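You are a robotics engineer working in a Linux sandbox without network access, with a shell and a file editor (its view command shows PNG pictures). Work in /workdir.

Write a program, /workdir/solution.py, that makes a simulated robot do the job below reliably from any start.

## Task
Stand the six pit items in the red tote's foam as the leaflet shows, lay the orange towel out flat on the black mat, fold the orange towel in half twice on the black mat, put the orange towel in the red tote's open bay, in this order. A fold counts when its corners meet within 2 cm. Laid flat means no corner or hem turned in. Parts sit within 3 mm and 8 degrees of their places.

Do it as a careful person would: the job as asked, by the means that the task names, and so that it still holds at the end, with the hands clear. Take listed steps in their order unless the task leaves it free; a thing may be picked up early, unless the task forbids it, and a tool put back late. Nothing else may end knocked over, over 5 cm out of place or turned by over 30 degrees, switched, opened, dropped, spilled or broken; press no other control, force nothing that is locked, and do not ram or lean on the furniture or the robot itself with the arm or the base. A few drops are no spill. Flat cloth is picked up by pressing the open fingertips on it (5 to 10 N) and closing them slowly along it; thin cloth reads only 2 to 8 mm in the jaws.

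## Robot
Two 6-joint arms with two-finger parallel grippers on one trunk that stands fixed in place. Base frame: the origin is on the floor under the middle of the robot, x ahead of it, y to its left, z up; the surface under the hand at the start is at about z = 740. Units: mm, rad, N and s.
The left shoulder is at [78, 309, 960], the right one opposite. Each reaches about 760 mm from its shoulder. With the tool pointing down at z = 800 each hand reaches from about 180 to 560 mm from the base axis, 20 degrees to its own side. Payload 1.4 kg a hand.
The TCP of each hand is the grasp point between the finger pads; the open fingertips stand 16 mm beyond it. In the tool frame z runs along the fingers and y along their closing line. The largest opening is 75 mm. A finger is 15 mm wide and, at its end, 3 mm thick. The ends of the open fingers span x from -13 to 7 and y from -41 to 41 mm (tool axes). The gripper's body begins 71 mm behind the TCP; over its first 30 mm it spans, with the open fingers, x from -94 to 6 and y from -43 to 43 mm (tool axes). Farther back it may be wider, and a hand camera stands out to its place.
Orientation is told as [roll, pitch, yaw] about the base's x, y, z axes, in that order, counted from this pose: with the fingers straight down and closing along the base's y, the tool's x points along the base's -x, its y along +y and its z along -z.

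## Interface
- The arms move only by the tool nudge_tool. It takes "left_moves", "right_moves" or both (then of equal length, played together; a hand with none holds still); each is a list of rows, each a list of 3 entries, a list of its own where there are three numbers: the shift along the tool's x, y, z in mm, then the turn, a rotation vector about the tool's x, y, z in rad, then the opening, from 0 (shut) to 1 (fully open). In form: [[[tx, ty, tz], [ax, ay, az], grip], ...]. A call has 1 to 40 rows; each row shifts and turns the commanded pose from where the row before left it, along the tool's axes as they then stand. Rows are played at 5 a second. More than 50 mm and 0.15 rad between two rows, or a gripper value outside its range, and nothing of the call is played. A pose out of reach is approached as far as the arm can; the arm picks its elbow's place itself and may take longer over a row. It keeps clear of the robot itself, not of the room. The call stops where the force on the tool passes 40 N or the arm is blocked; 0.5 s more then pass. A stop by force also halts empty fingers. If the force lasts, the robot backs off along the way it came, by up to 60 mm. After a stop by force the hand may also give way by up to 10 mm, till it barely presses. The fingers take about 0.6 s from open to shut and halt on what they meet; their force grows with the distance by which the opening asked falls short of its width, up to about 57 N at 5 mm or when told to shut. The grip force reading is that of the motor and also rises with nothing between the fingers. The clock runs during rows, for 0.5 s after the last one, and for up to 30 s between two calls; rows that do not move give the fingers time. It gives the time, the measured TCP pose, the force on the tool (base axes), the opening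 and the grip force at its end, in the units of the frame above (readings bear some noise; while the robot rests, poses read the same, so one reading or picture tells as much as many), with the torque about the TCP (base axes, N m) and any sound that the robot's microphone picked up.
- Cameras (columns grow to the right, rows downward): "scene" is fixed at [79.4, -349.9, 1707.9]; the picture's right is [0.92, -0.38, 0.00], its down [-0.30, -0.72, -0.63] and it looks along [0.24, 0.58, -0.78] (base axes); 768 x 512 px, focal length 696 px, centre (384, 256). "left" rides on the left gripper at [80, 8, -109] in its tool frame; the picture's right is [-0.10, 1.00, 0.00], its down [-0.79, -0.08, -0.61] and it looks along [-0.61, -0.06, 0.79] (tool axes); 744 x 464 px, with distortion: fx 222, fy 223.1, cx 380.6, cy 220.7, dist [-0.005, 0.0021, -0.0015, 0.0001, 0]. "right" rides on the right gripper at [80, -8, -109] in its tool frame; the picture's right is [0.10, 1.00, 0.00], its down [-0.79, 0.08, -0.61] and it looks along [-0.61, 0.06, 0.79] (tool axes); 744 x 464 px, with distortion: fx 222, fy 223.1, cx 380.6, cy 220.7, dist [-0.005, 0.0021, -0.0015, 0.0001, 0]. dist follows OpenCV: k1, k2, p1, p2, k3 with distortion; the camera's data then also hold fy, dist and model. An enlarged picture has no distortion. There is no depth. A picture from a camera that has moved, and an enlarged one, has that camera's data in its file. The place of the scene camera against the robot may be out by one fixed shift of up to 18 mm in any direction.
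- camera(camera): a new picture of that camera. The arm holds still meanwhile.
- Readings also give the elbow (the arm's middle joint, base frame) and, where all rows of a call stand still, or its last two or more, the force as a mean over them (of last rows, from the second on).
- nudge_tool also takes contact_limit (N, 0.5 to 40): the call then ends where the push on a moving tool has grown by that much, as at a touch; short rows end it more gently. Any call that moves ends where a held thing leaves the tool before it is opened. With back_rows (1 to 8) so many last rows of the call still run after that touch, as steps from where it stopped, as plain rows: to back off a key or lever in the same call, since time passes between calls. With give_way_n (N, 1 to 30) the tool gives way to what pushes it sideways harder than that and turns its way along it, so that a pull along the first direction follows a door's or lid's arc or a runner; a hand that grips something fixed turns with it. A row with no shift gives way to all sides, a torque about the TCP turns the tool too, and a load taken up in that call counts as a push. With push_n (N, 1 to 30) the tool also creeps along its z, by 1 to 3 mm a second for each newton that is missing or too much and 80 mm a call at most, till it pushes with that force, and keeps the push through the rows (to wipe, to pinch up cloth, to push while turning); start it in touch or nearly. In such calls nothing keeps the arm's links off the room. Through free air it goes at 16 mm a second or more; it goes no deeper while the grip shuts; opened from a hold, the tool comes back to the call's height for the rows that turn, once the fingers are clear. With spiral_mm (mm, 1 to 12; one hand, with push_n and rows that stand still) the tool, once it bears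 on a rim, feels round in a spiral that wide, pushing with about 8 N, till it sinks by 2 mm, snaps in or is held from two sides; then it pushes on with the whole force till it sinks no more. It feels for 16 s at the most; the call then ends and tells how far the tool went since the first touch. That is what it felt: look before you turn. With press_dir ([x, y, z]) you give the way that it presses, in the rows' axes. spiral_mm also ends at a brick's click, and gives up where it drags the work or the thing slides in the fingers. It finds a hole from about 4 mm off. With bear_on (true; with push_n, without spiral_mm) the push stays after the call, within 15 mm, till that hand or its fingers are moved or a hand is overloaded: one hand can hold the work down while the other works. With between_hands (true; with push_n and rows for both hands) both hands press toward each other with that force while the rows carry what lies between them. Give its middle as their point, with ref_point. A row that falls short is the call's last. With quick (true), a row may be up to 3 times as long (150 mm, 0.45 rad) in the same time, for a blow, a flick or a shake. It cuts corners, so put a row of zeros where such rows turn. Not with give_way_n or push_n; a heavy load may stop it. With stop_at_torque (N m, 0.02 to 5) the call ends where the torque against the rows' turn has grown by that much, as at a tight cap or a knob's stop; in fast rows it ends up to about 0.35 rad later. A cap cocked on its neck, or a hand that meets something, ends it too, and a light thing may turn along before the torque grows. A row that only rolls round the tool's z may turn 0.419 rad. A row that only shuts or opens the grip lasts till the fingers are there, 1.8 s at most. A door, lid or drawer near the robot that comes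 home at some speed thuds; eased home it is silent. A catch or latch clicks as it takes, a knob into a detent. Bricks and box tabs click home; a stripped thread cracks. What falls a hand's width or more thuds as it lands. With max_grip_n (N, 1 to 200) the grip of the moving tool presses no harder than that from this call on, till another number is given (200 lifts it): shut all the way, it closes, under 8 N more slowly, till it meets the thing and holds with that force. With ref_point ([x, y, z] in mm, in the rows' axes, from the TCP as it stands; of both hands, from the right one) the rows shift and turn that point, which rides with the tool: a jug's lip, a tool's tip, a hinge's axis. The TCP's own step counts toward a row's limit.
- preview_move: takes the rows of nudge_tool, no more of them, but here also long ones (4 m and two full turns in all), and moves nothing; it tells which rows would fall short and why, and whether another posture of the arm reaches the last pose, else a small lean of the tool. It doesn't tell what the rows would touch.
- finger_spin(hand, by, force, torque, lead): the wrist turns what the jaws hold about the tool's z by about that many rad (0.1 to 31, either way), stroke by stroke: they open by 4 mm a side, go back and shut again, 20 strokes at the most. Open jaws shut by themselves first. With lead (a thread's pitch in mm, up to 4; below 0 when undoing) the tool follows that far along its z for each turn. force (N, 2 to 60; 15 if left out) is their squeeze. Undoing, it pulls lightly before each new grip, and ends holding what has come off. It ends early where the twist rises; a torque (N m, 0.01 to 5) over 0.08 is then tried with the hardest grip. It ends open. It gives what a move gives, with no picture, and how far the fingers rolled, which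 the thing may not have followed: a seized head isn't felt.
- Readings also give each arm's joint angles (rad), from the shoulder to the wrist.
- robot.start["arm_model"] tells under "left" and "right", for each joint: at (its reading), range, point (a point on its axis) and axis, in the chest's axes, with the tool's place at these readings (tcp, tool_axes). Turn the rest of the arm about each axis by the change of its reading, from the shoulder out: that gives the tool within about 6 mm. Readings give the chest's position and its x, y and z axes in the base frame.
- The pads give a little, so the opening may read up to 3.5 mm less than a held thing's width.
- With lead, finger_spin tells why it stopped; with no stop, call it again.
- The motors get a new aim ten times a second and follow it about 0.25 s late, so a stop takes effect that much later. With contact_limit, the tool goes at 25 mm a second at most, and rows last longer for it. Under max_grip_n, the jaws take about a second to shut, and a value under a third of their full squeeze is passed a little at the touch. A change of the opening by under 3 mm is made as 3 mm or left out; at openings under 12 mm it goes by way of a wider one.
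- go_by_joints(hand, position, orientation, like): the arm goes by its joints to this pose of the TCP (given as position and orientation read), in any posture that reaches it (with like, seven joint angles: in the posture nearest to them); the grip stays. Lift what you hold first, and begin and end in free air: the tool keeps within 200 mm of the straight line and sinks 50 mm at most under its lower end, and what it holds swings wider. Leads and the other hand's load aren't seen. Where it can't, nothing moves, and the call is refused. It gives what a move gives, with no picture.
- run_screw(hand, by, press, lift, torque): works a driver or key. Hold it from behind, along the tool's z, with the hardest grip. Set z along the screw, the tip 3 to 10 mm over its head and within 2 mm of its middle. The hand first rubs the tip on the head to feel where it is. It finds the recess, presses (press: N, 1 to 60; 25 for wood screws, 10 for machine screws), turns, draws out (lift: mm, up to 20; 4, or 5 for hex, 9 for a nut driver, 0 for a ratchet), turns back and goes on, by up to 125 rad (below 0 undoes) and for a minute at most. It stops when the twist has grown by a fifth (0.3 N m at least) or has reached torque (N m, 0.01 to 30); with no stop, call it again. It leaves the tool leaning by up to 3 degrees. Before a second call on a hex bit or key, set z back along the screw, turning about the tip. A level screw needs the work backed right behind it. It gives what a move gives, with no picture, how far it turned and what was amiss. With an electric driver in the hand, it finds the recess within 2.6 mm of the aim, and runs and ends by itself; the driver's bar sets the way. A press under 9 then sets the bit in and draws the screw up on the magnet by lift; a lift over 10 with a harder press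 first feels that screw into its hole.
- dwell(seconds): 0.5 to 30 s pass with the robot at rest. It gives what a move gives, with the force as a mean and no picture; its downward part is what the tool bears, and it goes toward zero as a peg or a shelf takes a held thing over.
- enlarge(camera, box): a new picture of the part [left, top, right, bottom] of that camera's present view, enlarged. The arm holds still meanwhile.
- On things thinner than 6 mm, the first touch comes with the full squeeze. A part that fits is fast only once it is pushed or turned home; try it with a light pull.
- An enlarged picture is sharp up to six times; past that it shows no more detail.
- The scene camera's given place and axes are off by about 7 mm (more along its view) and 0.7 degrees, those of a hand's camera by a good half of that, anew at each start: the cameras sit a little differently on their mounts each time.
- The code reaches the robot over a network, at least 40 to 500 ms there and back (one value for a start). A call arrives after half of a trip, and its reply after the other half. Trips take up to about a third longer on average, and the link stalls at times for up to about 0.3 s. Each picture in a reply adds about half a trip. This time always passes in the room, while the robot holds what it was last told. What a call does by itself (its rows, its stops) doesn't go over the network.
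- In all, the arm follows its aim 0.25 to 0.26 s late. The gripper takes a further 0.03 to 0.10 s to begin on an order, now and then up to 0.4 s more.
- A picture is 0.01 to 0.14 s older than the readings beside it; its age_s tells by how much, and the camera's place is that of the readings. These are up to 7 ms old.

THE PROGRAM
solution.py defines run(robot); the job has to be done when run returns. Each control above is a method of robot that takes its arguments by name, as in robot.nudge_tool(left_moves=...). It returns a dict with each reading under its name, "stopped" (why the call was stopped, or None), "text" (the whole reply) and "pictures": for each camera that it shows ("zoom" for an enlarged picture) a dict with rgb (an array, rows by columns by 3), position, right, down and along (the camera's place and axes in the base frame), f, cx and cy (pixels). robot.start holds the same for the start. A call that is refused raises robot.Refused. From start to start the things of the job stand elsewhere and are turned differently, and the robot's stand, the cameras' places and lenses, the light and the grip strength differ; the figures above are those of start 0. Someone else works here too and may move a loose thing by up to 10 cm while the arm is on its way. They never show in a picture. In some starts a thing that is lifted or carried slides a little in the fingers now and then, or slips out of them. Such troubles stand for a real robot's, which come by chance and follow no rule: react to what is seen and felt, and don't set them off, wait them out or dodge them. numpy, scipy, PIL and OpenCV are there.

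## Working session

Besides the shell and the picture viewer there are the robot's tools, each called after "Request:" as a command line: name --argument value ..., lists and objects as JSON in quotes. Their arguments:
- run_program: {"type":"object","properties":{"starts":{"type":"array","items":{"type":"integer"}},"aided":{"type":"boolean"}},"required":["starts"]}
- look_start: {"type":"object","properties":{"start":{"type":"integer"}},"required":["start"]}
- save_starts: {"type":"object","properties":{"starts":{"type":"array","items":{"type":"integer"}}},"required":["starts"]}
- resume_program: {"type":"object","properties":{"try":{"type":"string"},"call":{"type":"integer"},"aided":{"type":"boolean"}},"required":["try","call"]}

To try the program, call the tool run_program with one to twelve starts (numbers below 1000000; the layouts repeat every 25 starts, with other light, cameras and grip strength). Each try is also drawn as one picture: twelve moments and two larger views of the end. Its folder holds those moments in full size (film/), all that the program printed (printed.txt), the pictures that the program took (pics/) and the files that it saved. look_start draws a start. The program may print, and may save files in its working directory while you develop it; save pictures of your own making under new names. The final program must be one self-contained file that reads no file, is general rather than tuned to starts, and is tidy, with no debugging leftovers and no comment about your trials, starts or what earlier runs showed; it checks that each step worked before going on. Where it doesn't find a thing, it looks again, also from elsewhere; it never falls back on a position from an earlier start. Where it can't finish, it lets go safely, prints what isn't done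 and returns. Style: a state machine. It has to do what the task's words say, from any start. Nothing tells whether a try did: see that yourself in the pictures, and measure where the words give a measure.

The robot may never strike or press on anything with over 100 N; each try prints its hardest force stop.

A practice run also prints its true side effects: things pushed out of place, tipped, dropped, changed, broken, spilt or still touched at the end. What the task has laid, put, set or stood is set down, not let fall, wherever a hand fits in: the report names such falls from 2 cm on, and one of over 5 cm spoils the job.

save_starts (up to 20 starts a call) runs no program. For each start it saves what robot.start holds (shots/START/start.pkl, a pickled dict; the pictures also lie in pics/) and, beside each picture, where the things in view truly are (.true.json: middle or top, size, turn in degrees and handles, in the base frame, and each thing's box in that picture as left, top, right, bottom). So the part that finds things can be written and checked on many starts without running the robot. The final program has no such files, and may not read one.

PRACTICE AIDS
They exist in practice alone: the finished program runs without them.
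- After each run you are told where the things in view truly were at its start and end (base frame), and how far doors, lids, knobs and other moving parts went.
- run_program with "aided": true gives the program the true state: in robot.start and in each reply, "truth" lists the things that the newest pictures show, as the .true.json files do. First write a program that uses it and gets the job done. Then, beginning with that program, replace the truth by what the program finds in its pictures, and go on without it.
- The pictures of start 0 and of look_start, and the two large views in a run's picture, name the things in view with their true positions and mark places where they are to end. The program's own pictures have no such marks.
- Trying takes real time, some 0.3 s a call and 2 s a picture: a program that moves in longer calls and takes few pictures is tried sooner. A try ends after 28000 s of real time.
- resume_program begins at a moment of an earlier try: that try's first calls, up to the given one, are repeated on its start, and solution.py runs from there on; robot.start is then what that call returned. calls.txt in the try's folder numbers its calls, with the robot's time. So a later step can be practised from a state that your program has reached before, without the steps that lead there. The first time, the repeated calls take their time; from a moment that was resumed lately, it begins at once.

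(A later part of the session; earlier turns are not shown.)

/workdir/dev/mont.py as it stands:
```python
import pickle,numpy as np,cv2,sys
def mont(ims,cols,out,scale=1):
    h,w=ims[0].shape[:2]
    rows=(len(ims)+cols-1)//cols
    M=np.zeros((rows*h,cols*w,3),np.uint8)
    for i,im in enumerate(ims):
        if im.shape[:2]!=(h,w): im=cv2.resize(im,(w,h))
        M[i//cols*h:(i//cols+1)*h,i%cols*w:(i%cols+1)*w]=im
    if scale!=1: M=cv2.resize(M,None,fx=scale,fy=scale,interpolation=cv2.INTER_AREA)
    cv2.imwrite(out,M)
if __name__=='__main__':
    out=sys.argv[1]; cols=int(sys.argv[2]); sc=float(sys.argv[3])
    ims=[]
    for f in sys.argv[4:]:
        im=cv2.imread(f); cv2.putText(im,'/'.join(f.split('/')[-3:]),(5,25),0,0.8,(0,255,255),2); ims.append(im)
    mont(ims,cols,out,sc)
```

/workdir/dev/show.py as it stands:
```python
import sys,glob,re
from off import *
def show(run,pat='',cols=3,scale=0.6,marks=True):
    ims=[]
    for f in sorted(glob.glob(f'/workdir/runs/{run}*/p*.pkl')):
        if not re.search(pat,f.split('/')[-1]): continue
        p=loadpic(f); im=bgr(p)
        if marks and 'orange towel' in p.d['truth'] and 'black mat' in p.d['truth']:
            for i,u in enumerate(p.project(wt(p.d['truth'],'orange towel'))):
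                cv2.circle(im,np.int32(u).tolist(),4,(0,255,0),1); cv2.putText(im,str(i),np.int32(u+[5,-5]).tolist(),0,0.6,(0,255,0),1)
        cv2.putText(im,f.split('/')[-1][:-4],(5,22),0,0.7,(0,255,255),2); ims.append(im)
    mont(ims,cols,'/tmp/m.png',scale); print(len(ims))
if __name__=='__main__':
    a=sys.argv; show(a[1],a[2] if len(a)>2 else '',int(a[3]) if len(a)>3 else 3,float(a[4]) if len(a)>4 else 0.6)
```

```bash
cd /workdir; sed -n 160,232p src/30_rig.py; cat dev/ttrace.py dev/full.py dev/build.py
```

```text
    def pose_costs(self, hand, tools, opening, spare=()):
        """How awkward each tool pose is for working on the table; NEVER or more where it cannot be taken."""
        costs = np.full(tools.shape[:-2], NEVER)
        lean = np.arccos(np.clip(-tools[..., 2, 2], -1, 1))
        index = np.nonzero(lean < 1.0)
        q, margin = self.solve(hand, tools[index])
        margin = np.minimum(margin, self.solve(hand, shifted(tools[index], 50 * UP))[1] + 0.1)
        index, q, margin = tuple(axis[margin > 0.05] for axis in index), q[margin > 0.05], margin[margin > 0.05]
        points, radii = self.body(hand, q, opening)
        floor = (self.distance(points, (*spare, *self.blocks)) - radii).min(-1)
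        room = (self.distance(points, (*spare, "table", "foam", "rim", "towel")) - radii).min(-1)
        costs[index] = (lean[index] ** 2 + 6 * np.maximum(0.25 - margin, 0) + 0.1 * abs(q[:, 5])
                        + 0.02 * np.maximum(7 - room, 0) ** 2 + NEVER * ((floor < 0) | (room < -5)))
        if "towel" in self.blocks and "towel" not in spare:
            costs[index] += 0.03 * np.maximum(-(self.distance(points, spare) - radii).min(-1), 0)
        return costs

    def clearance(self, hand, q, spare=(), opening=None):
        points, radii = self.body(hand, q, opening)
        return (self.distance(points, spare) - radii).min(-1)

    def play(self, aims, openings=None, **options):
        """Plays base-frame aims row by row; tells why the robot stopped, or None."""
        count, reached, strayed = max(len(way) for way in aims.values()), dict(self.aim), set()
        for first in range(0, count, 40):
            moves = {}
            for hand, way in aims.items():
                rows = moves[hand + "_moves"] = []
                widths = np.broadcast_to((openings or {}).get(hand, self.opening[hand]), count)
                for i in range(first, min(first + 40, count)):
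                    goal = way[min(i, len(way) - 1)]
                    step = inverse(reached[hand]) @ goal
                    reached[hand], self.opening[hand] = goal, float(np.clip(widths[i], 0, FULL_OPENING))
                    rows.append([step[:3, 3].tolist(), to_rotvec(step[:3, :3]).tolist(),
                                 self.opening[hand] / FULL_OPENING])
            reply = self.call("nudge_tool", **moves, **options)
            for hand in aims:
                if reply["stopped"] or f"{hand} hand out of reach" in reply["text"] or "push_n" in options:
                    strayed.add(hand)
                self.aim[hand] = self.read(hand) if hand in strayed else reached[hand]
            self.pressed |= strayed
            if reply["stopped"]:
                return reply["stopped"]
        return None

    def hang_free(self, hand):
        """Once a hand that pressed on something or strayed is in free air again, its aim is where it is."""
        if self.joints(hand)[2] < ELBOW_STRAIGHT:
            self.bend_elbow(hand)
        behind = twist_between(self.aim[hand], self.read(hand))
        if hand in self.pressed or length(behind[3:]) > 28 or length(behind[:3]) > 0.1:
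            self.aim[hand] = self.read(hand)
            self.pressed.discard(hand)

    def bend_elbow(self, hand):
        """An elbow that has gone past straight has to come back by its joints."""
        q = self.joints(hand)
        q = np.clip(q + (0.6 - q[2]) * np.array([0, -0.6, 1, -0.4, 0, 0]), JOINT_LOW + 0.05, JOINT_HIGH - 0.05)
        tool = link_frames(hand, q)[6]
        with suppress(StepFailed):
            self.call("go_by_joints", hand=hand, position=tool[:3, 3].tolist(), like=np.insert(q, 2, 0).tolist(),
                      orientation=Rotation.from_matrix(tool[:3, :3] @ TOOL_DOWN).as_euler("xyz").tolist())
        self.pressed.add(hand)

    def move(self, hand, goal, speed=30, opening=None, **options):
        """Takes one hand straight to a world pose, at so many mm a row."""
        way = between(self.aim[hand], self.calibration.reading_for(hand, goal), speed)
        return self.play({hand: way}, None if opening is None else {hand: opening}, **options)

    def shift(self, hand, by, speed=20, **options):
        """Shifts the hand's aim by a world vector."""
        goal = shifted(self.aim[hand], np.asarray(by) @ self.calibration.base[:3, :3])
LIMIT=3100; VERB=0
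def tw(tag=''):
    r=wtruth('orange towel')
    if r is None: return
    c,o=r; dbg('TOWEL',tag,c.astype(int).tolist(),o); return c
def film(rig,tag='',cam='scene'):
    if 'orange towel' not in SPY.truth: return
    p=rig.look(cam); return tw(tag)
def _wrapc(cls,n,after=None,before=None):
    f=getattr(cls,n)
    def g(self,*a,**k):
        if before: before(self,*a,**k)
        r=f(self,*a,**k)
        if after: after(self,r,*a,**k)
        return r
    setattr(cls,n,g)
def _cs(c):
    r=wtruth('orange towel'); return f'({c.place[0]:.0f},{c.place[1]:.0f} {c.doubt:.1f}{"T" if r and length(r[0][:,:2]-c.place).min()<11 else ""})'
_wrapc(Spread,'__init__',lambda s,r,*a,**k:VERB and (dbg('  SPREAD area %.2f open %d'%(s.area/112000,s.open_ended.sum()),*map(_cs,s.corners)),tw()))
_wrapc(ClothHands,'take_hold',before=lambda s,h,T:dbg('  PINCH',h,T[:2,3].round(),'closing',np.degrees(heading(T[:3,1])).round(),'lean',np.degrees(np.arcsin(-T[2,0])).round(),'width',s.rig.width(h),'tips',s.tips(h).round(),'true',*_near(T[:2,3])))
_wrapc(ClothHands,'stretch',lambda s,r,*a,**k:(dbg('  SPAN',r),film(s.rig,'stretched')))
def gap(tag):
    if 'orange towel' not in SPY.truth: return
    c=wtruth('orange towel')[0]; c=c[np.lexsort((c[:,2],(c[:,1]-c[:,1].min())//200))]; g=max(length(a[:2]-b[:2]) for a in c for b in c)
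    dbg('   GAP',tag,*([int(g),(c[1:]-c[0]).astype(int).tolist()] if g<150 else ['pairs',(c[1::2]-c[::2]).astype(int).tolist()]),'at',c[0])
_wrapc(ClothHands,'steer',lambda s,r,ways,*a,**k:(VERB or max(length(r[h][:3,3]-s.tips(h)) for h in ways)>25) and dbg('  steered',*[f'{h[0]} {r[h][:3,3].round()} {s.tips(h).round()} bend {np.degrees(length(s.bend[h].ravel())):.0f} w{s.rig.width(h)}' for h in ways]))
_wrapc(ClothHands,'survey',lambda s,r,*a,**k:(dbg('  BOX %.2f'%(r.area/112000),*[np.round(x) for x in r.box(np.pi/2)[::2]],*map(_cs,r.corners)),tw(),gap('survey') if len(a)>1 else 0))
def _near(p):
    r=wtruth('orange towel')
    return [] if r is None else [(c-at_height(p,0.)).round().astype(int).tolist() for c in r[0] if length(c[:2]-p)<110]
_wrapc(Spread,'corner_like',lambda s,r,c,*a:dbg('  corner' if r is not c else '  UNSEEN corner',r.place.round(),'true-seen',*_near(r.place)))
_wrapc(Spread,'is_neat',lambda s,r,f,*a,**k:k or dbg('  NEAT',f,r,'cut',[int(length(s.rim-c.place).min()) for c in s.box_corners(0.)]))
_wrapc(ClothHands,'lay',lambda s,r,ways,*a:dbg('  LAY',*[f'{h[0]} {w[0].round()} {w[-1].round()} at {s.tips(h).round()}' for h,w in ways.items()]))
def _rs(machine,patience):
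    state=machine.begin
    while state is not None and patience>0 and time.time()-SPY.t0<LIMIT:
        it=getattr(machine,'item',None)
        dbg('STATE',state.__name__,it.name if it else '',wtruth(it.name) if it else '','call',SPY.n,'real %.0f'%(time.time()-SPY.t0))
        try: state=state()
        except StepFailed as failure:
            print(f"Setback: {failure}."); state,patience=machine.recover,patience-1
run_states=_rs
def _trace(cls):
    for n,f in list(vars(cls).items()):
        if n in('begin','choose','search','hover','pick','carry_over','insert','set_down','release','draw_tote_out','finish','slide_tote_back','recover','put_aside'):
            def g(self,f=f,n=n):
                it=getattr(self,'item',None); dbg('STATE',n,it.name if it else '',wtruth(it.name) if it else ''); return f(self)
            setattr(cls,n,g)
_plan=Packer.plan
def _plan2(self,*a):
    t=time.time(); tr=_plan(self,*a); T=tr.start@tr.grasp; E=tr.end@tr.grasp
    dbg('PLAN',self.item.name,tr.hand,'lean',np.degrees(np.arcsin(-T[2,0])),np.degrees(np.arcsin(-E[2,0])),'w',tr.width,tr.into_pocket,tr.start[:3,3],tr.start[2,:3],'->',tr.end[:3,3],tr.end[2,:3],time.time()-t); return tr
Packer.plan=_plan2
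_fi=fit_item
def fit_item(p,it,F,cov):
    G,fit=_fi(p,it,F,cov)
    who=sys._getframe(1).f_code.co_name
    if who not in('find_item','match') or who=='match' and cov[0,0]<0.001: dbg('    ',who,it.name,fit.matched,fit.share,np.degrees(fit.change[:3]),fit.change[3:],'mid',carry(G,np.array([[0,0,it.height/2]]))[0],'tilt',np.degrees(np.arccos(min(1,G[2,2]))),wtruth(it.name))
    return G,fit
_fd=find_item
def find_item(p,it,tote,tipped=False,expected=None):
    c,F=_fd(p,it,tote,tipped,expected)
    if tipped: dbg('     find',it.name,c,*(() if F is None else (carry(F,np.array([[0,0,it.height/2]]))[0],F[2,:3])),wtruth(it.name))
    return c,F
_run=run
@harness
def run(robot):
    _run(robot)
import glob,sys,symtable,builtins,ast,re
parts=[open(f).read().rstrip()+'\n' for f in sorted(glob.glob('/workdir/src/*.py'))]
code='\n\n'.join(parts)
open('/workdir/dev/lib.py','w').write(code)
def check(code):
    top=symtable.symtable(code,'s','exec')
    known={s.get_name() for s in top.get_symbols() if s.is_assigned() or s.is_imported() or s.is_namespace()}|set(dir(builtins))
    def walk(t):
        for s in t.get_symbols():
            if s.is_referenced() and (s.is_global() or t is top) and s.get_name() not in known|{'self'}: print('UNDEFINED',s.get_name(),'in',t.get_name())
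        for c in t.get_children(): walk(c)
    walk(top)
    tree=ast.parse(code)
    defined=set(re.findall(r'def (\w+)',code))|set(re.findall(r'^    (\w+)(?:, (?:\w+))* ?[:=]',code,re.M))
    for n in ast.walk(tree):
        if isinstance(n,ast.Attribute) and isinstance(n.ctx,ast.Store): defined.add(n.attr)
    for n in ast.walk(tree):
        if isinstance(n,ast.Attribute) and n.attr not in defined:
            v=n.value; nm=v.id if isinstance(v,ast.Name) else v.attr if isinstance(v,ast.Attribute) else None
            if nm in('self','rig','picture','calibration','item','transfer','cloth'): print('NO ATTR',nm,n.attr,n.lineno)
if len(sys.argv)>1:
    if sys.argv[1]!='final':
        code+='\n\n'+open('/workdir/dev/harness.py').read()+''.join('\n\n'+open(f).read() for f in sys.argv[1:])
    open('/workdir/solution.py','w').write(code)
    compile(code,'solution.py','exec')
check(code)
```

```bash
cd /workdir; cat src/40_items.py
```

```text
# ---------------------------------------------------------------- standing the items in the foam

ITEM_GRIP_N = 35
PICK_PLAY, RELEASE_PLAY = 16.0, 8.0
TOTE_ROOM_X, TOTE_ROOM_Y = 30.0, 26.0      # how far the tote can slide before it meets the leaflet or the mat


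def grasps_of(item):
    """Tool poses in the item's frame, as [like turn of the item, kind of grasp], with each kind's width and cost."""
    kinds = []
    for azimuth in np.arange(0, 2 * np.pi / item.symmetry - 0.01, np.pi / 2):
        width = 2 * (item.half[0] if item.round else abs(turn_about(2, azimuth)[:2, 1] @ item.half))
        for lean, back in itertools.product(np.radians(np.arange(-180, 180, 7.5)), (0, 9)):
            if width < FULL_OPENING - 10:
                tool = pose([0, -9 * (item.symmetry == 1), item.grip_height], tool_turn(azimuth, lean))
                kinds.append((tool @ pose([0, 0, -back]), round(width), back / 15 + width / 100))
    tools, widths, costs = map(np.array, zip(*kinds))
    return flat_pose(0, 0, np.arange(item.symmetry) * 2 * np.pi / item.symmetry)[:, None] @ tools, widths, costs


def block_of(item, frame):
    if frame[2, 2] > 0.95:
        return Block(frame, item.half, item.height)
    points = carry(frame, item.points)
    middle, sides, degrees = cv2.minAreaRect(np.float32(points[:, :2]))
    return Block(flat_pose(*middle, np.radians(degrees)), (sides[0] / 2, sides[1] / 2), points[:, 2].max())


def like_turn(item, frame, wanted):
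    """Among the poses in which the item looks as in this one, the one turned most like the wanted pose."""
    count = 360 if item.round else item.symmetry
    frames = frame @ flat_pose(0, 0, np.arange(count) * 2 * np.pi / count)
    return frames[np.sum(frames[:, :3, :3] * wanted[:3, :3], (1, 2)).argmax()]


def leaning_poses(item, seat):
    """Poses in which the item leans on the rim of its pocket."""
    pivot = pose([0, 0, FOAM_TOP - POCKET_FLOOR])
    turns = from_rotvec(np.vstack([at_height(tilt * ring(8), 0.0) for tilt in (0.25, 0.55, 0.85)]))
    frames = seat @ pivot @ pose(np.zeros(3), turns) @ inverse(pivot)
    return shifted(frames, np.outer(POCKET_FLOOR - carry(frames, item.points)[..., 2].min(1), UP))


@dataclass
class Transfer:
    """One pick and place; the grasp is the tool's pose in the item's frame."""
    hand: str
    grasp: np.ndarray
    width: float
    start: np.ndarray
    end: np.ndarray
    into_pocket: bool


class Packer:
    """States that stand the six items in the foam; each state gives the next one."""

    def __init__(self, rig):
        self.rig = rig
        self.poses = {}
        self.item = self.transfer = self.tote_home = None
        self.cramped, self.drawn_out = list(ITEMS.values()), False
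        self.setbacks = Counter()
        self.chance = np.random.default_rng(0)

    def undone(self):
        return [f"stand the {name} in the foam" for name in ITEMS if name not in self.rig.filled]

    def begin(self):
        rig = self.rig
        pictures = [rig.look(camera, MAT_CORNERS, margin=8) for camera in ("scene",) + HANDS]
        self.tote_home = rig.calibration.tote
        self.survey(pictures, 0.5)
        heap = towel_heap(pictures)
        if heap is not None:
            rig.blocks["towel"] = heap
        return self.choose

    def choose(self):
        waiting = [item for name, item in ITEMS.items() if name not in self.rig.filled and self.setbacks[name] < 12]
        if not waiting:
            return self.finish
        for self.item in waiting:
            if self.item.name not in self.poses:
                return self.search
        swept = self.swept_by_tote()
        in_the_way = [item for item in waiting
                      if swept is not None and swept.across(carry(self.poses[item.name], item.points)).min() < 0]
        if swept is not None and not in_the_way:
            return self.draw_tote_out
        self.item = (in_the_way or waiting)[0]
        self.transfer = self.plan(swept)
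        return self.hover

    def search(self):
        rig, item = self.rig, self.item
        if self.setbacks[item.name]:
            self.check_seat(self.view_pocket(rig.pocket(item)), item)
            if item.name in self.poses:
                return self.choose
        for hand, target in rig.lookouts():
            rig.go(hand, rig.viewpoint(hand, target, 300), opening=FULL_OPENING)
            rig.look(hand)
            picture = rig.look(hand, target + at_height(ring(8) * 190, 0.0))
            self.survey([picture], 0.6)
            sure, frame = find_item(picture, item, rig.calibration.tote, tipped=True)
            if sure > 0.3 and self.examine(hand, item, frame):
                return self.choose
        self.setbacks[item.name] += 5
        raise StepFailed(f"the {item.name} is nowhere to be seen")

    def hover(self):
        rig, item, transfer = self.rig, self.item, self.transfer
        tool = transfer.start @ transfer.grasp
        tool[2, 3] = carry(transfer.start, item.points)[:, 2].max() + FINGERTIP + 20
        rig.go(transfer.hand, tool, opening=FULL_OPENING)
        self.survey([rig.look(transfer.hand)], 0.68)
        if not self.examine(transfer.hand, item, self.poses[item.name]):
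            raise StepFailed(f"the {item.name} is not where it was seen")
        self.note(item, like_turn(item, self.poses[item.name], transfer.start))
        if length(carry(self.poses[item.name] - transfer.start, item.points)).max() < 7 and item.name not in rig.filled:
            return self.pick
        self.setbacks[item.name] += 0.4
        return self.choose

    def pick(self):
        rig, item, transfer, hand = self.rig, self.item, self.transfer, self.transfer.hand
        tool = self.poses[item.name] @ transfer.grasp
        rig.grip(hand, transfer.width + PICK_PLAY)
        rig.settle(hand, shifted(tool, (rig.tool(hand)[2, 3] - tool[2, 3] - 10) * UP), within=3.5, tries=3)
        if rig.lower(hand, tool):
            raise StepFailed(f"the fingers met something on their way down to the {item.name}")
        rig.settle(hand, tool, within=1.3, tries=3)
        rig.grip(hand, transfer.width - 1, rows=3, max_grip_n=ITEM_GRIP_N)
        rig.grip(hand, 0)
        if not -4.5 < rig.width(hand) - transfer.width < 2.5:
            raise StepFailed(f"the fingers did not close on the {item.name}")
        grasp = inverse(self.poses[item.name]) @ rig.tool(hand)
        across = carry(inverse(grasp), item.points)[:, 1]
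        self.forget(item)
        self.hold(grasp @ pose([0, (across.min() + across.max()) / 2, 0]))
        rig.lift(hand, 25)
        return self.carry_over

    def carry_over(self):
        """Takes the item over its place, and again if that turns out to be elsewhere or is not made out."""
        rig, hand = self.rig, self.transfer.hand
        for _ in range(3):
            self.check_hold()
            goal = self.end_tool(32 if self.transfer.into_pocket else 18)
            rig.make_way(hand, goal)
            rig.glide(hand, goal)
            if not self.look_in_hand() and self.transfer.into_pocket:
                rig.look("scene")
                rig.lift(hand, 40)
                rig.look(hand)
            elif length((self.end_tool() - goal)[:2, 3]) < 12:
                break
        return self.insert if self.transfer.into_pocket else self.set_down

    def insert(self):
        rig, hand = self.rig, self.transfer.hand
        depth = FOAM_TOP - POCKET_FLOOR
        for attempt in range(5):
            if rig.pose_costs(hand, self.end_tool(4)[None], rig.width(hand))[0] >= NEVER:
                raise StepFailed(f"the {self.item.name} sits badly in the fingers")
            rig.settle(hand, self.end_tool(depth + 7), within=1.5)
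            self.look_in_hand()
            rig.settle(hand, self.end_tool(depth + 2), within=0.6)
            rig.shift(hand, -24 * UP, speed=3, contact_limit=8)
            if self.height_left() > 3.5:
                rig.shift(hand, -20 * UP, speed=3, contact_limit=6)
            if self.height_left() > 3.5 and attempt >= 2:
                rig.play({hand: [rig.aim[hand]] * 2}, push_n=8, spiral_mm=4, press_dir=(-rig.tool(hand)[2, :3]).tolist())
            self.check_hold()
            if self.height_left() < (7 if attempt >= 2 else 3.5):
                return self.release
            rig.lift(hand, 22)
            rig.calibration.loosen("tote", [1, 1, 0.005])
        raise StepFailed(f"the {self.item.name} does not go into its pocket")

    def set_down(self):
        self.rig.settle(self.transfer.hand, self.end_tool(6), within=2, tries=3)
        self.rig.shift(self.transfer.hand, -14 * UP, speed=3, contact_limit=6)
        return self.release

    def release(self):
        rig, item, transfer, hand = self.rig, self.item, self.transfer, self.transfer.hand
        plays = [play for play in (24, 16, 12) if rig.clearance(hand, rig.joints(hand), ("table", "foam", "rim"),
                                                                transfer.width + play) > 2]
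        rig.grip(hand, transfer.width + max(plays, default=RELEASE_PLAY), rows=3)
        rig.load[hand] = None
        rig.lift(hand, item.height + 15)
        rig.calibration.loosen("tote", [0.7, 0.7, 0.004])
        self.note(item, transfer.end)
        if transfer.into_pocket:
            rig.filled.add(item.name)
        self.survey([rig.look(hand)], 0.68, but=item)
        if transfer.into_pocket and not self.check_seat(hand, item):
            raise StepFailed(f"the {item.name} is not seated")
        self.setbacks[item.name] += 0.6
        return self.choose

    def draw_tote_out(self):
        self.drag_tote(shifted(self.tote_home, self.tote_shift()), lift=6)
        self.cramped, self.drawn_out = [], True
        return self.choose

    def finish(self):
        rig = self.rig
        hand = self.view_pocket(rig.calibration.tote @ flat_pose(*FOAM_MIDDLE, 0, FOAM_TOP))
        seated = [self.check_seat(hand, ITEMS[name]) for name in sorted(rig.filled)]
        return self.slide_tote_back if all(seated) else self.choose

    def slide_tote_back(self):
        shift = (self.rig.calibration.tote - self.tote_home)[:3, 3]
        if self.drawn_out and length(shift) > 45 and self.setbacks["tote"] < 3:
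            self.setbacks["tote"] += 1
            self.drag_tote(shifted(self.tote_home, [TOTE_ROOM_X, TOTE_ROOM_Y / 2, 0]), lift=0)
        return None

    def recover(self):
        """Sets down what is still held, lets go and rises."""
        rig = self.rig
        if self.item is not None:
            self.setbacks[self.item.name] += 1
        for hand in HANDS:
            if rig.holds(hand) and self.transfer.into_pocket:
                return self.put_aside
            rig.let_go(hand)
        return self.choose if self.tote_home is not None else self.begin

    def put_aside(self):
        rig, transfer = self.rig, self.transfer
        transfer.into_pocket = False
        rig.lift(transfer.hand, 20)
        frames = self.relay_poses(replace(self.item, symmetry=1), False)
        costs = rig.pose_costs(transfer.hand, frames @ transfer.grasp, transfer.width + PICK_PLAY)
        transfer.end = frames[(costs + frames[:, 1, 3] / 500).argmin()]
        return self.carry_over

    def note(self, item, frame):
        self.poses[item.name] = frame
        self.rig.blocks[item.name] = block_of(item, frame)

    def forget(self, item):
        self.poses.pop(item.name, None)
        self.rig.blocks.pop(item.name, None)
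        self.rig.filled.discard(item.name)

    def survey(self, pictures, least, but=None):
        """Notes the waiting items that the pictures show in a new place."""
        for name, item in ITEMS.items():
            if name not in self.rig.filled and item is not but:
                sure, frame = max((find_item(picture, item, self.rig.calibration.tote) for picture in pictures),
                                  key=lambda match: match[0])
                if sure > least and (name not in self.poses or self.rig.blocks[name].across(frame[:3, 3]) > 0):
                    self.note(item, frame)

    def examine(self, hand, item, frame):
        """Finds the item anew in an enlarged picture of its place; tells whether it is there."""
        if length((frame - self.rig.pocket(item))[:2, 3]) < 20 and carry(frame, item.points)[:, 2].min() < FOAM_TOP - 4:
            self.check_seat(hand, item)
            return item.name in self.poses
        picture = self.rig.look(hand, carry(frame, item.points), margin=25)
        sure, found = find_item(picture, item, self.rig.calibration.tote, tipped=True, expected=frame)
        self.forget(item)
        if sure > 0.45 or sure > 0.35 and length((found - frame)[:3, 3]) < 6:
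            self.note(item, found)
        return item.name in self.poses

    def view_pocket(self, pocket):
        rig, hand = self.rig, self.rig.nearest_hand(pocket[:3, 3])
        rig.go(hand, rig.viewpoint(hand, pocket[:3, 3], self.chance.uniform(200, 280)), opening=FULL_OPENING)
        rig.look(hand)
        return hand

    def check_seat(self, hand, item):
        """Whether the item stands upright and fully down in its pocket, as far as it is in sight. If it leans there,
        its pose is noted, so that it is taken anew."""
        rig = self.rig
        picture = rig.look(hand, carry(rig.pocket(item), item.points), margin=25)
        seat = rig.pocket(item)
        for other in map(ITEMS.get, rig.filled):
            if length(rig.pocket(other)[:2, 3] - picture.eye[:2]) < length(seat[:2, 3] - picture.eye[:2]):
                picture.hide_hull(carry(rig.pocket(other), other.points), 1)
        sunk = item.sunk(seat)
        coloured = not item.hues or match_colour(picture, likeness(picture, item.hues), sunk, seat, 2)[0] > 0.06
        hidden = picture.shows(picture.project(carry(seat, sunk.points))).mean() < 0.4
        frame, upright = fit_item(picture, sunk, seat, np.diag(np.square([0.02, 0.02, 0.02, 0.6, 0.6, 1.5])))
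        fit, least = upright, max(1.2 * upright.share, 0.75)
        for guess in leaning_poses(item, seat) if least < 1 and not hidden else ():
            trial_frame, trial = fit_item(picture, item.sunk(guess), guess, np.diag(np.square([0.12, 0.12, 0.05, 2.5, 2.5, 2.5])))
            if trial.share > max(least, fit.share) and trial.matched > max(1.15 * upright.matched, 30):
                frame, fit = trial_frame, trial
        down = length((frame - seat) @ [0, 0, item.height / 2, 1]) < 4.4 and frame[2, 2] > np.cos(np.radians(11))
        seated = coloured and fit.share > 0.45 and down or hidden and item.name in rig.filled
        self.forget(item)
        if seated:
            self.note(item, seat)
            rig.filled.add(item.name)
        elif fit is not upright:
            self.note(item, frame)
        return seated

    def grasp_costs(self, hand, frames, play):
        """For each pose of the item and kind of grasp: what it costs, and with which like turn."""
        grasps, widths, extra = grasps_of(self.item)
        tools = frames[:, None, None] @ grasps
        costs = np.zeros(tools.shape[:-2]) + extra
        for width in set(widths):
            costs[..., widths == width] += self.rig.pose_costs(hand, tools[:, :, widths == width], width + play,
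                                                               (self.item.name,))
        return costs.min(1), costs.argmin(1)

    def relay_poses(self, item, tipped, barred=None):
        """Poses on free parts of the mat where the item can be set down and taken anew."""
        spots = at_height(np.array(list(itertools.product(np.arange(-135, 136, 30), np.arange(-200, 201, 40)))), 10.0)
        room = self.rig.distance(spots, (item.name, "table"))
        if barred is not None:
            room = np.minimum(room, barred.across(spots))
        frames = []
        for rest, span in item.resting_poses(tipped):
            free = spots[room >= min(length(carry(rest, item.points)[:, :2]).max() + 15, room.max())]
            for spot in self.chance.permutation(free)[:10 if tipped else 24]:
                frames += [flat_pose(*spot[:2], yaw) @ rest for yaw in np.arange(0, span - 0.1, np.pi / 6)]
        return np.array(frames)

    def plan(self, barred):
        """The first transfer of the cheapest chain that ends in the pocket, or else off the barred area."""
        item, start = self.item, self.poses[self.item.name]
        grasps, widths, _ = grasps_of(item)
        stops = [(start[None], PICK_PLAY), (self.rig.pocket(item)[None], RELEASE_PLAY)]
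        for enough in (2.5, NEVER / 2):
            frames = np.concatenate([part for part, _ in stops])
            costs, turns = np.stack([np.concatenate([self.grasp_costs(hand, *stop) for stop in stops], 1)
                                     for hand in HANDS], 2)
            costs += min(0.3 * int(self.setbacks[item.name]), 1.5) * self.chance.random(costs.shape)
            costs[1] += 2 * np.arccos(-grasps[0, :, 2, 2]) ** 2
            to_go = np.where(np.arange(len(frames)) == 1, 0.0, NEVER)
            for _ in range(3):
                to_go[2:] = (costs[2:] + (costs + to_go[:, None, None]).min(0)).min((1, 2)) + 1.0
            if barred is not None:
                to_go[1], to_go[2:] = NEVER, length(frames[2:, :3, 3] - start[:3, 3]) / 300
            total = costs[0] + costs + to_go[:, None, None]
            end, hand, kind = np.unravel_index(total.argmin(), total.shape)
            if total.min() < enough:
                taken, put = (grasps[int(turns[i, hand, kind]), kind] for i in (0, end))
                return Transfer(HANDS[hand], taken, widths[kind], start, frames[end] @ put @ inverse(taken), end == 1)
            stops.append((self.relay_poses(item, start[2, 2] < 0.9, barred), PICK_PLAY))
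        if self.rig.obstacles()["trunk"].across(carry(self.rig.pocket(item), item.points)).min() < 10:
            self.cramped = [item]
        if self.setbacks[item.name] >= 2:
            del self.poses[item.name]
        raise StepFailed(f"no grasp takes the {item.name} to its pocket")

    def hold(self, grasp):
        self.transfer.grasp = grasp
        self.rig.load[self.transfer.hand] = carry(inverse(grasp), self.item.points[::4])

    def check_hold(self):
        if self.rig.width(self.transfer.hand) < self.transfer.width - 8:
            raise StepFailed(f"the {self.item.name} slipped")

    def look_in_hand(self):
        """Measures how the item sits between the fingers; tells whether the camera also made out where it is."""
        rig, item, hand = self.rig, self.item, self.transfer.hand
        self.check_hold()
        locked = rig.look(hand).locked
        points = carry(rig.tool(hand) @ inverse(self.transfer.grasp), item.points[item.points[:, 2] < 53])
        picture = rig.look(hand, np.vstack([points, points - 15 * UP]), margin=22)
        tool = rig.tool(hand)
        axes = np.kron(np.eye(2), tool[:3, :3])

        def refit(frame, slid):
            doubt = [0.012, 0.05 * slid, 0.012, 2 * slid, 0.7, 2 * slid]
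            return fit_item(picture, item, frame, axes @ np.diag(np.square(doubt)) @ axes.T)

        believed = tool @ inverse(self.transfer.grasp)
        (frame, fit), (slid_frame, slid_fit) = refit(believed, 1), refit(refit(believed, 4)[0], 1)
        if slid_fit.matched > 1.1 * fit.matched and slid_fit.share > fit.share:
            frame, fit = slid_frame, slid_fit
        if fit.share > 0.4:
            self.hold(inverse(frame) @ tool)
        return locked or picture.locked

    def end_tool(self, above=0.0):
        end = self.transfer.end
        if self.transfer.into_pocket:
            end = like_turn(self.item, self.rig.pocket(self.item), end)
        return shifted(end @ self.transfer.grasp, above * UP)

    def height_left(self):
        return (self.rig.tool(self.transfer.hand) - self.end_tool())[2, 3]

    def tote_shift(self):
        """The least shift of the tote that brings the cramped pockets out from under the robot's shoulder plate."""
        shifts = np.array([(0, 0, 0)] + [(TOTE_ROOM_X, y, 0) for y in range(-30, 160, 2)], float)
        points = np.vstack([carry(self.tote_home @ flat_pose(*item.middle, 0), item.points) for item in self.cramped])
        room = self.rig.obstacles()["trunk"].across(points + shifts[:, None]).min(1)
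        return shifts[np.argmax(np.minimum(room, 10) - 0.02 * length(shifts) - 8 * (length(shifts) > 45))]

    def swept_by_tote(self):
        """The area that has to be free for drawing the tote out; None if it can stay where it is."""
        if not self.cramped or not (self.drawn_out or self.tote_shift().any()):
            return None
        return Block(shifted(self.tote_home, self.tote_shift()), tuple(TOTE_HALF + 18), RIM_TOP)

    def drag_tote(self, goal, lift):
        """Slides the tote to a pose by a grip on its rim, which is lifted a little to get it onto the mat."""
        rig = self.rig
        grasps = np.array([pose([x, TOTE_HALF[1] - 1.5, RIM_TOP], tool_turn(azimuth, lean))
                           for x in range(-30, 100, 15) for azimuth in (0, np.pi) for lean in (-0.25, 0, 0.25, 0.5)])
        costs = np.array([rig.pose_costs(hand, np.array([rig.calibration.tote, goal])[:, None] @ grasps, 26, ("rim",))
                          for hand in HANDS]).sum(1) + abs(grasps[:, 0, 3] + 15) / 100
        side, best = np.unravel_index(costs.argmin(), costs.shape)
        if costs.min() >= NEVER:
            raise StepFailed("no hand reaches the tote's rim")
        hand = HANDS[side]
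        rig.go(hand, shifted(rig.calibration.tote @ grasps[best], 40 * UP), opening=26)
        rig.look(hand)
        tool = rig.calibration.tote @ grasps[best]
        rig.settle(hand, shifted(tool, 28 * UP), within=3, tries=3)
        if rig.lower(hand, tool):
            raise StepFailed("the fingers met something on their way down to the rim")
        rig.settle(hand, tool, within=1.5, tries=3)
        rig.grip(hand, 0, rows=3, max_grip_n=ITEM_GRIP_N)
        grasp = inverse(rig.calibration.tote) @ rig.tool(hand)
        rig.shift(hand, 2.7 * lift * UP, speed=6)
        for height in (lift, 0):
            blocked = rig.lower(hand, shifted(goal @ grasp, height * UP), limit=20)
            if not blocked:
                rig.settle(hand, shifted(goal @ grasp, height * UP), within=2.5, tries=1)
            tote = rig.tool(hand) @ inverse(grasp)
            rig.calibration.move_tote([*tote[:2, 3], heading(tote[:, 0])])
            rig.look(hand)
            grasp = inverse(shifted(rig.calibration.tote, tote[2, 3] * UP)) @ rig.tool(hand)
            if blocked:
                break
        rig.let_go(hand)
        rig.calibration.loosen("tote", [3, 3, 0.02])
        rig.look(hand)
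        if length((rig.calibration.tote - goal)[:2, 3]) > 9:
            raise StepFailed("the tote did not follow")
```

```bash
cd /workdir/dev; cat T V; for r in 129 143; do echo == $r; grep -n "STATE take_hem" ../runs/087_start$r/log.txt | head -3 | cut -c1-200; n=$(grep -n "lower corners" ../runs/087_start$r/log.txt | head -1 | cut -d: -f1); sed -n "$((n-32)),$((n))p" ../runs/087_start$r/log.txt | cut -c1-220; done
```

```text
#!/bin/bash
for f in /workdir/runs/$1*/log.txt; do echo "== $f"; grep -v "^ *\[\|fix \|^ *[~^]*$" $f | sed 's/, /,/g;s/\.\([] ]\)/\1/g;s/  */ /g' | awk '$0!=p{print} {p=$0}' | cut -c1-${2:-170}; done
#!/bin/bash
for s in "$@"; do echo "==== $s"; ./T $s 200 | sed -n '/STATE inspect/,$p' | grep -v "STATE inspect\|STATE choose\|^TOWEL\|steered\|PINCH\|corner \[\|NEAT\|LAY" | sed 's/ call.*//;s/STATE //' | tr '\n' ' ' | sed 's/ BOX/\n/g' | sed -E 's/ \(-?[0-9]+,-?[0-9]+ ([3-9]|[0-9][0-9])\.[0-9]\)//g' | awk '$0!=p{print} {p=$0}'| cut -c1-260; done
== 129
1092:STATE take_hem   call 544 real 2730
  [570] camera camera=right t=None real=2.3  
     fix right 91 0.98 d [-0.  -0.1 -0.1] [ 0.7 -0.3 -0.2] sd [0.6 0.2 0.3] tote [  -4.61 -389.83   -0.  ]
  UNSEEN corner [ -97. -166.] true-seen [99, -14, 53] [47, -60, 6]
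  [571] nudge_tool lx5 p[349.8, 565.5, 817.9] F[2.1, 1.6, 0.5] w3.6 g55.8 rx5 p[363.3, 267.2, 807.7] F[-1.6, -4.1, 0.5] w4.0 g36.1 quick=False t=1118.0 real=3.7  
  [572] camera camera=left t=None real=1.6  
     fix left 84 0.99 d [-0.1 -0.  -0. ] [ 0.  -0.2 -0.1] sd [0.6 0.4 0.7] tote [  -4.61 -389.83   -0.  ]
  corner [-81. 171.] true-seen [39, -11, 66] [-2, -1, 4]
  [573] camera camera=right t=None real=2.3  
     fix right 87 0.87 d [-0.  -0.1 -0. ] [ 0.5 -0.  -0.2] sd [0.5 0.2 0.3] tote [  -4.61 -389.83   -0.  ]
  UNSEEN corner [-106. -144.] true-seen [73, -14, 51] [55, -81, 5]
  [574] nudge_tool lx4 p[347.4, 546.1, 817.5] F[1.8, 1.7, -0.6] w3.6 g56.0 rx4 p[352.8, 290.1, 812.2] F[-0.9, -2.9, -0.2] w4.0 g35.9 quick=False t=1121.0 real=3.9  
  [575] camera camera=left t=None real=1.7  
     fix left 77 0.96 d [0.1 0.  0.2] [-0.3  0.6  0.4] sd [0.6 0.5 0.7] tote [  -4.61 -389.83   -0.  ]
  corner [-80. 171.] true-seen [34, -28, 66] [-3, -1, 4]
  [576] camera camera=right t=None real=2.3  
     fix right 59 1.00 d [0. 0. 0.] [-0.3  0.1  0.1] sd [0.5 0.4 0.3] tote [  -4.61 -389.83   -0.  ]
  UNSEEN corner [-105. -120.] true-seen [61, -14, 55]
  [577] nudge_tool lx4 p[346.8, 545.0, 817.1] F[0.4, 1.1, -1.1] w3.6 g56.1 rx4 p[358.5, 311.5, 811.0] F[-3.1, -6.1, 0.9] w4.0 g35.4 quick=False t=1124.0 real=4.3  
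  [578] camera camera=left t=None real=2.1  
     fix left 73 0.97 d [ 0.  -0.   0.1] [-0.1  0.2  0.1] sd [0.6 0.5 0.7] tote [  -4.6  -389.83   -0.  ]
  corner [-80. 172.] true-seen [34, -30, 66] [-3, -2, 4]
  [579] camera camera=right t=None real=2.7  
     fix right 49 1.00 d [0. 0. 0.] [-0.2  0.1  0.4] sd [0.6 0.7 0.4] tote [  -4.6  -389.83   -0.  ]
  UNSEEN corner [-105.  -97.] true-seen [62, -12, 50]
  [580] nudge_tool lx4 p[346.9, 544.9, 817.0] F[1.4, 1.6, -1.9] w3.6 g56.4 rx4 p[354.2, 333.4, 802.8] F[-1.0, -1.6, 0.1] w4.0 g35.4 quick=False t=1127.2 real=3.9  
  [581] camera camera=left t=None real=1.8  
     fix left 74 1.00 d [-0.  0.  0.] [-0.2 -0.  -0. ] sd [0.6 0.5 0.7] tote [  -4.6  -389.83   -0.  ]
  corner [-80. 172.] true-seen [34, -30, 66] [-3, -2, 4]
  [582] camera camera=right t=None real=2.3  
     fix right 39 0.97 d [-0.2 -0.  -0.1] [ 0.4 -0.6 -0.9] sd [0.7 0.8 0.4] tote [  -4.6  -389.83   -0.  ]
  UNSEEN corner [-105.  -74.] true-seen [64, -14, 40]
  [583] nudge_tool lx3 p[347.1, 544.9, 816.7] F[1.0, 2.0, -0.3] w3.6 g55.8 rx3 p[353.4, 360.1, 813.0] F[-2.2, -3.4, 1.3] w4.0 g36.0 quick=False t=1129.8 real=2.9  
Setback: the lower corners are not in sight.
== 143
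950:STATE take_hem   call 465 real 2019
1123:STATE take_hem   call 553 real 2288
  [492] camera camera=right t=None real=1.9  
     fix right 88 0.94 d [-0.1 -0.  -0.1] [ 0.5 -0.7 -0.3] sd [0.4 0.4 0.6] tote [  -3.24 -391.31    0.  ]
  corner [ -73. -224.] true-seen [-3, 3, 9] [46, 85, 58]
  [493] nudge_tool lx5 p[482.3, 315.6, 825.7] F[4.4, -1.1, 0.0] w4.1 g59.4 rx5 p[515.6, 10.0, 832.1] F[4.1, 5.3, -0.4] w4.1 g59.6 quick=False t=811.5 real=3.7  
  [494] camera camera=left t=None real=1.5  
     fix left 80 0.96 d [-0.2 -0.1 -0.2] [ 0.3 -0.7 -0.1] sd [0.6 0.5 0.6] tote [  -3.23 -391.31    0.  ]
  UNSEEN corner [-98. 193.] true-seen [-28, -20, 5] [33, -41, 62]
  [495] camera camera=right t=None real=2.4  
     fix right 96 0.97 d [0.3 0.  0.3] [-1.   2.1 -0.1] sd [0.4 0.4 0.6] tote [  -3.23 -391.31    0.  ]
  corner [ -72. -223.] true-seen [-4, 2, 9] [39, 64, 73]
  [496] nudge_tool lx2 p[489.7, 314.7, 829.4] F[-0.2, -3.3, 0.0] w4.1 g58.8 rx2 p[513.5, 8.6, 825.6] F[3.2, 4.4, -0.7] w4.1 g59.3 quick=False t=813.6 real=3.0  
  [497] camera camera=left t=None real=1.6  
     fix left 87 0.97 d [-0.  -0.1 -0. ] [0.2 0.  0.1] sd [0.5 0.4 0.5] tote [  -3.23 -391.31    0.  ]
  UNSEEN corner [-97. 191.] true-seen [-29, -18, 5] [40, -40, 66]
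  [498] camera camera=right t=None real=2.6  
     fix right 98 0.93 d [ 0. -0.  0.] [-0.1  0.1  0. ] sd [0.3 0.4 0.5] tote [  -3.24 -391.32    0.  ]
  corner [ -72. -223.] true-seen [-4, 2, 9] [37, 63, 67]
  [499] nudge_tool lx2 p[492.5, 313.0, 826.2] F[0.4, -2.2, 1.6] w4.1 g58.8 rx2 p[514.3, 6.8, 825.6] F[-0.6, 2.5, -1.1] w4.1 g59.2 quick=False t=815.9 real=3.5  
  [500] camera camera=left t=None real=1.8  
     fix left 85 0.98 d [-0.  -0.1 -0. ] [0.1 0.1 0.2] sd [0.5 0.4 0.5] tote [  -3.24 -391.32    0.  ]
  UNSEEN corner [-97. 189.] true-seen [-29, -16, 5] [43, -39, 63]
  [501] camera camera=right t=None real=2.5  
     fix right 97 0.93 d [ 0.  -0.1  0. ] [0.2 0.  0.1] sd [0.3 0.3 0.5] tote [  -3.24 -391.33    0.  ]
  corner [ -72. -223.] true-seen [-4, 2, 9] [39, 61, 67]
  [502] nudge_tool lx2 p[492.1, 311.7, 822.1] F[0.2, -2.0, 0.5] w4.1 g58.9 rx2 p[514.6, 6.6, 825.7] F[0.6, 4.0, 0.1] w4.1 g58.7 quick=False t=818.0 real=3.2  
  [503] camera camera=left t=None real=1.9  
     fix left 84 0.98 d [-0. -0. -0.] [ 0. -0. -0.] sd [0.5 0.4 0.5] tote [  -3.24 -391.33    0.  ]
  UNSEEN corner [-97. 187.] true-seen [-29, -14, 5] [43, -38, 59]
  [504] camera camera=right t=None real=2.6  
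     fix right 96 0.95 d [-0. -0.  0.] [ 0.1 -0.1 -0.1] sd [0.3 0.3 0.5] tote [  -3.24 -391.33    0.  ]
  corner [ -72. -223.] true-seen [-4, 2, 9] [39, 61, 67]
  [505] nudge_tool lx2 p[492.0, 310.1, 822.0] F[-0.4, -0.8, 1.0] w4.1 g59.1 rx2 p[515.3, 5.6, 825.7] F[-1.9, 2.2, 0.2] w4.1 g59.0 quick=False t=820.2 real=2.7  
Setback: the lower corners are not in sight.
```

```bash
cd /workdir/dev; cat seq.py pk.py off.py | head -120
```

```text
"""seq.py cols scale run... : top view at every survey, with the pinches that followed"""
from top import *
import re
ims=[]
for run in sys.argv[3:]:
    run,_,sl=run.partition(':'); L=open(glob.glob(f'/workdir/runs/{run}/log.txt')[0]).read().split('\n'); cams=[]; mine=[]; on=False; y=0
    for l in L:
        if l.startswith(('STATE inspect','STATE check_')): cams=[]; on=True
        m=re.match(r'\s*\[(\d+)\] camera camera=(left|right)',l)
        if m and on: cams.append(m[1])
        if l.startswith('  BOX') and cams: mine.append(top('/'.join([run]+cams))); on=False; y=45; cv2.putText(mine[-1],l.split()[1],(5,y),0,0.8,(255,255,255),2)
        m=re.match(r'\s*PINCH (\w+) \[\s*(\S+)\s+(\S+)\s*\] closing (\S+)',l)
        if m and mine:
            c=np.array([float(m[2]),float(m[3])]); d=26*bearing(np.radians(float(m[4])))
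            cv2.line(mine[-1],*[[int(290-p[1]),int(230-p[0])] for p in (c-d,c+d)],(255,255,0) if m[1]=='left' else (0,0,255),3)
        if mine and not on and l.startswith(('STATE','  SPAN','Setb')): y+=24; cv2.putText(mine[-1],l.split()[1] if l[:4]!='Setb' else l[9:50],(5,y),0,0.7,(255,255,255),2)
    ims+=eval(f'mine[{sl.replace("-",":") or ":"}]')
mont(ims,int(sys.argv[1]),'/tmp/m.png',float(sys.argv[2]))
import sys
from show import *
# pk.py run:call ... : first picture at/after call
ims=[]
for a in sys.argv[3:]:
    run,n=a.split(':'); 
    for n in n.split(','):
        g=[f for f in sorted(glob.glob(f'/workdir/runs/{run}*/p*.pkl'),key=lambda f:int(re.search(r'/p(\d+)_',f)[1])) if int(re.search(r'/p(\d+)_',f)[1])>=int(n)]
        p=loadpic(g[0]); im=bgr(p)
        if 'orange towel' in p.d['truth'] and 'black mat' in p.d['truth']:
            for i,u in enumerate(p.project(wt(p.d['truth'],'orange towel'))):
                cv2.circle(im,np.int32(u).tolist(),4,(0,255,0),1)
        s=min(744/im.shape[1],464/im.shape[0]); im=cv2.resize(im,None,fx=s,fy=s); o=np.zeros((464,744,3),np.uint8); o[:im.shape[0],:im.shape[1]]=im[:464,:744]
        cv2.putText(o,run[-7:]+' '+g[0].split('/')[-1][:-4],(5,22),0,0.7,(0,255,255),2); ims.append(o)
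mont(ims,int(sys.argv[1]),'/tmp/m.png',float(sys.argv[2]))
import pickle,json,glob,time,sys
from lib import *
from mont import mont
np.set_printoptions(suppress=True,linewidth=200)
def wt(T,name):
    m=T['black mat']; W=inverse(flat_pose(m['top'][0],m['top'][1],np.radians(m['yaw']+90),742.)); t=T[name]
    if 'own_corners' in t: return carry(W,np.array(t['own_corners']))
    c=carry(W,np.array([t['centre']]))[0]; return flat_pose(c[0],c[1],np.radians(t['yaw']-m['yaw']-90),t['foot_top_z'][0]-742)
class FakeRobot:
    Refused=ValueError
    def __init__(s,d): s.start=d
def start(s):
    import os
    fn=f'/tmp/st{s}.pkl'
    d=pickle.load(open(f'/workdir/shots/{s}/start.pkl','rb')); T={}
    for f in glob.glob(f'/workdir/shots/{s}/pics/*.true.json'):
        for t in json.load(open(f))['things']: T[t['name']]=t
    rig=Rig(FakeRobot(d)); pics=[Picture(d['pictures'][c],c) for c in('scene','left','right')]
    if os.path.exists(fn):
        rig.calibration,X=pickle.load(open(fn,'rb'))
        for p,x in zip(pics,X): p.frame,p.hidden,p.locked=x
        return rig,pics,T
    rig.calibrate(pics)
    pickle.dump((rig.calibration,[(p.frame,p.hidden,p.locked) for p in pics]),open(fn,'wb'))
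    return rig,pics,T
def loadpic(f):
    d=pickle.load(open(f,'rb'))
    p=Picture(dict(rgb=cv2.imdecode(d['rgb'],1),f=d['focal'][0],fy=d['focal'][1],cx=d['centre'][0]+.5,cy=d['centre'][1]+.5,dist=d['dist'],right=[1,0,0],down=[0,1,0],along=[0,0,1],position=[0,0,0]),d['camera'])
    p.frame=d['frame']; p.hidden=cv2.imdecode(d['hidden'],0); p.locked=d['locked']; p.d=d; p.orange=towel_pixels(p); p.covered=cv2.imdecode(d['covered'],0) if 'covered' in d else cv2.dilate(p.hidden,np.ones((9,9)))
    add_bleached(p); return p
def bgr(p): return np.ascontiguousarray(p.rgb[...,::-1].astype(np.uint8))
def rig_at(f):
    """offline rig at a saved picture: run/call"""
    run,n=f.split('/'); p=loadpic(glob.glob(f'/workdir/runs/{run}/p{int(n):03d}*.pkl')[0]); d=p.d; r={}
    for h in HANDS:
        T=inverse(d['base'])@d['tools'][h]; q=solve_joints(h,T)[0]
        r[h+'_position']=T[:3,3]; r[h+'_orientation']=Rotation.from_matrix(T[:3,:3]@TOOL_DOWN).as_euler('xyz'); r[h+'_gripper_width']=d['widths'][h]; r[h+'_joint angles']=np.insert(q,2,0)
    rig=Rig(FakeRobot(r)); rig.calibration=Calibration((0,0,0)); rig.calibration.first_stand=d['base']; rig.calibration.move_tote([*d['tote'][:2,3],heading(d['tote'][:,0])])
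    return rig,p
def seat_all(rig,names=None):
    P=Packer(rig)
    for n in names or ITEMS: P.note(ITEMS[n],rig.pocket(ITEMS[n])); rig.filled.add(n)
    return P
```

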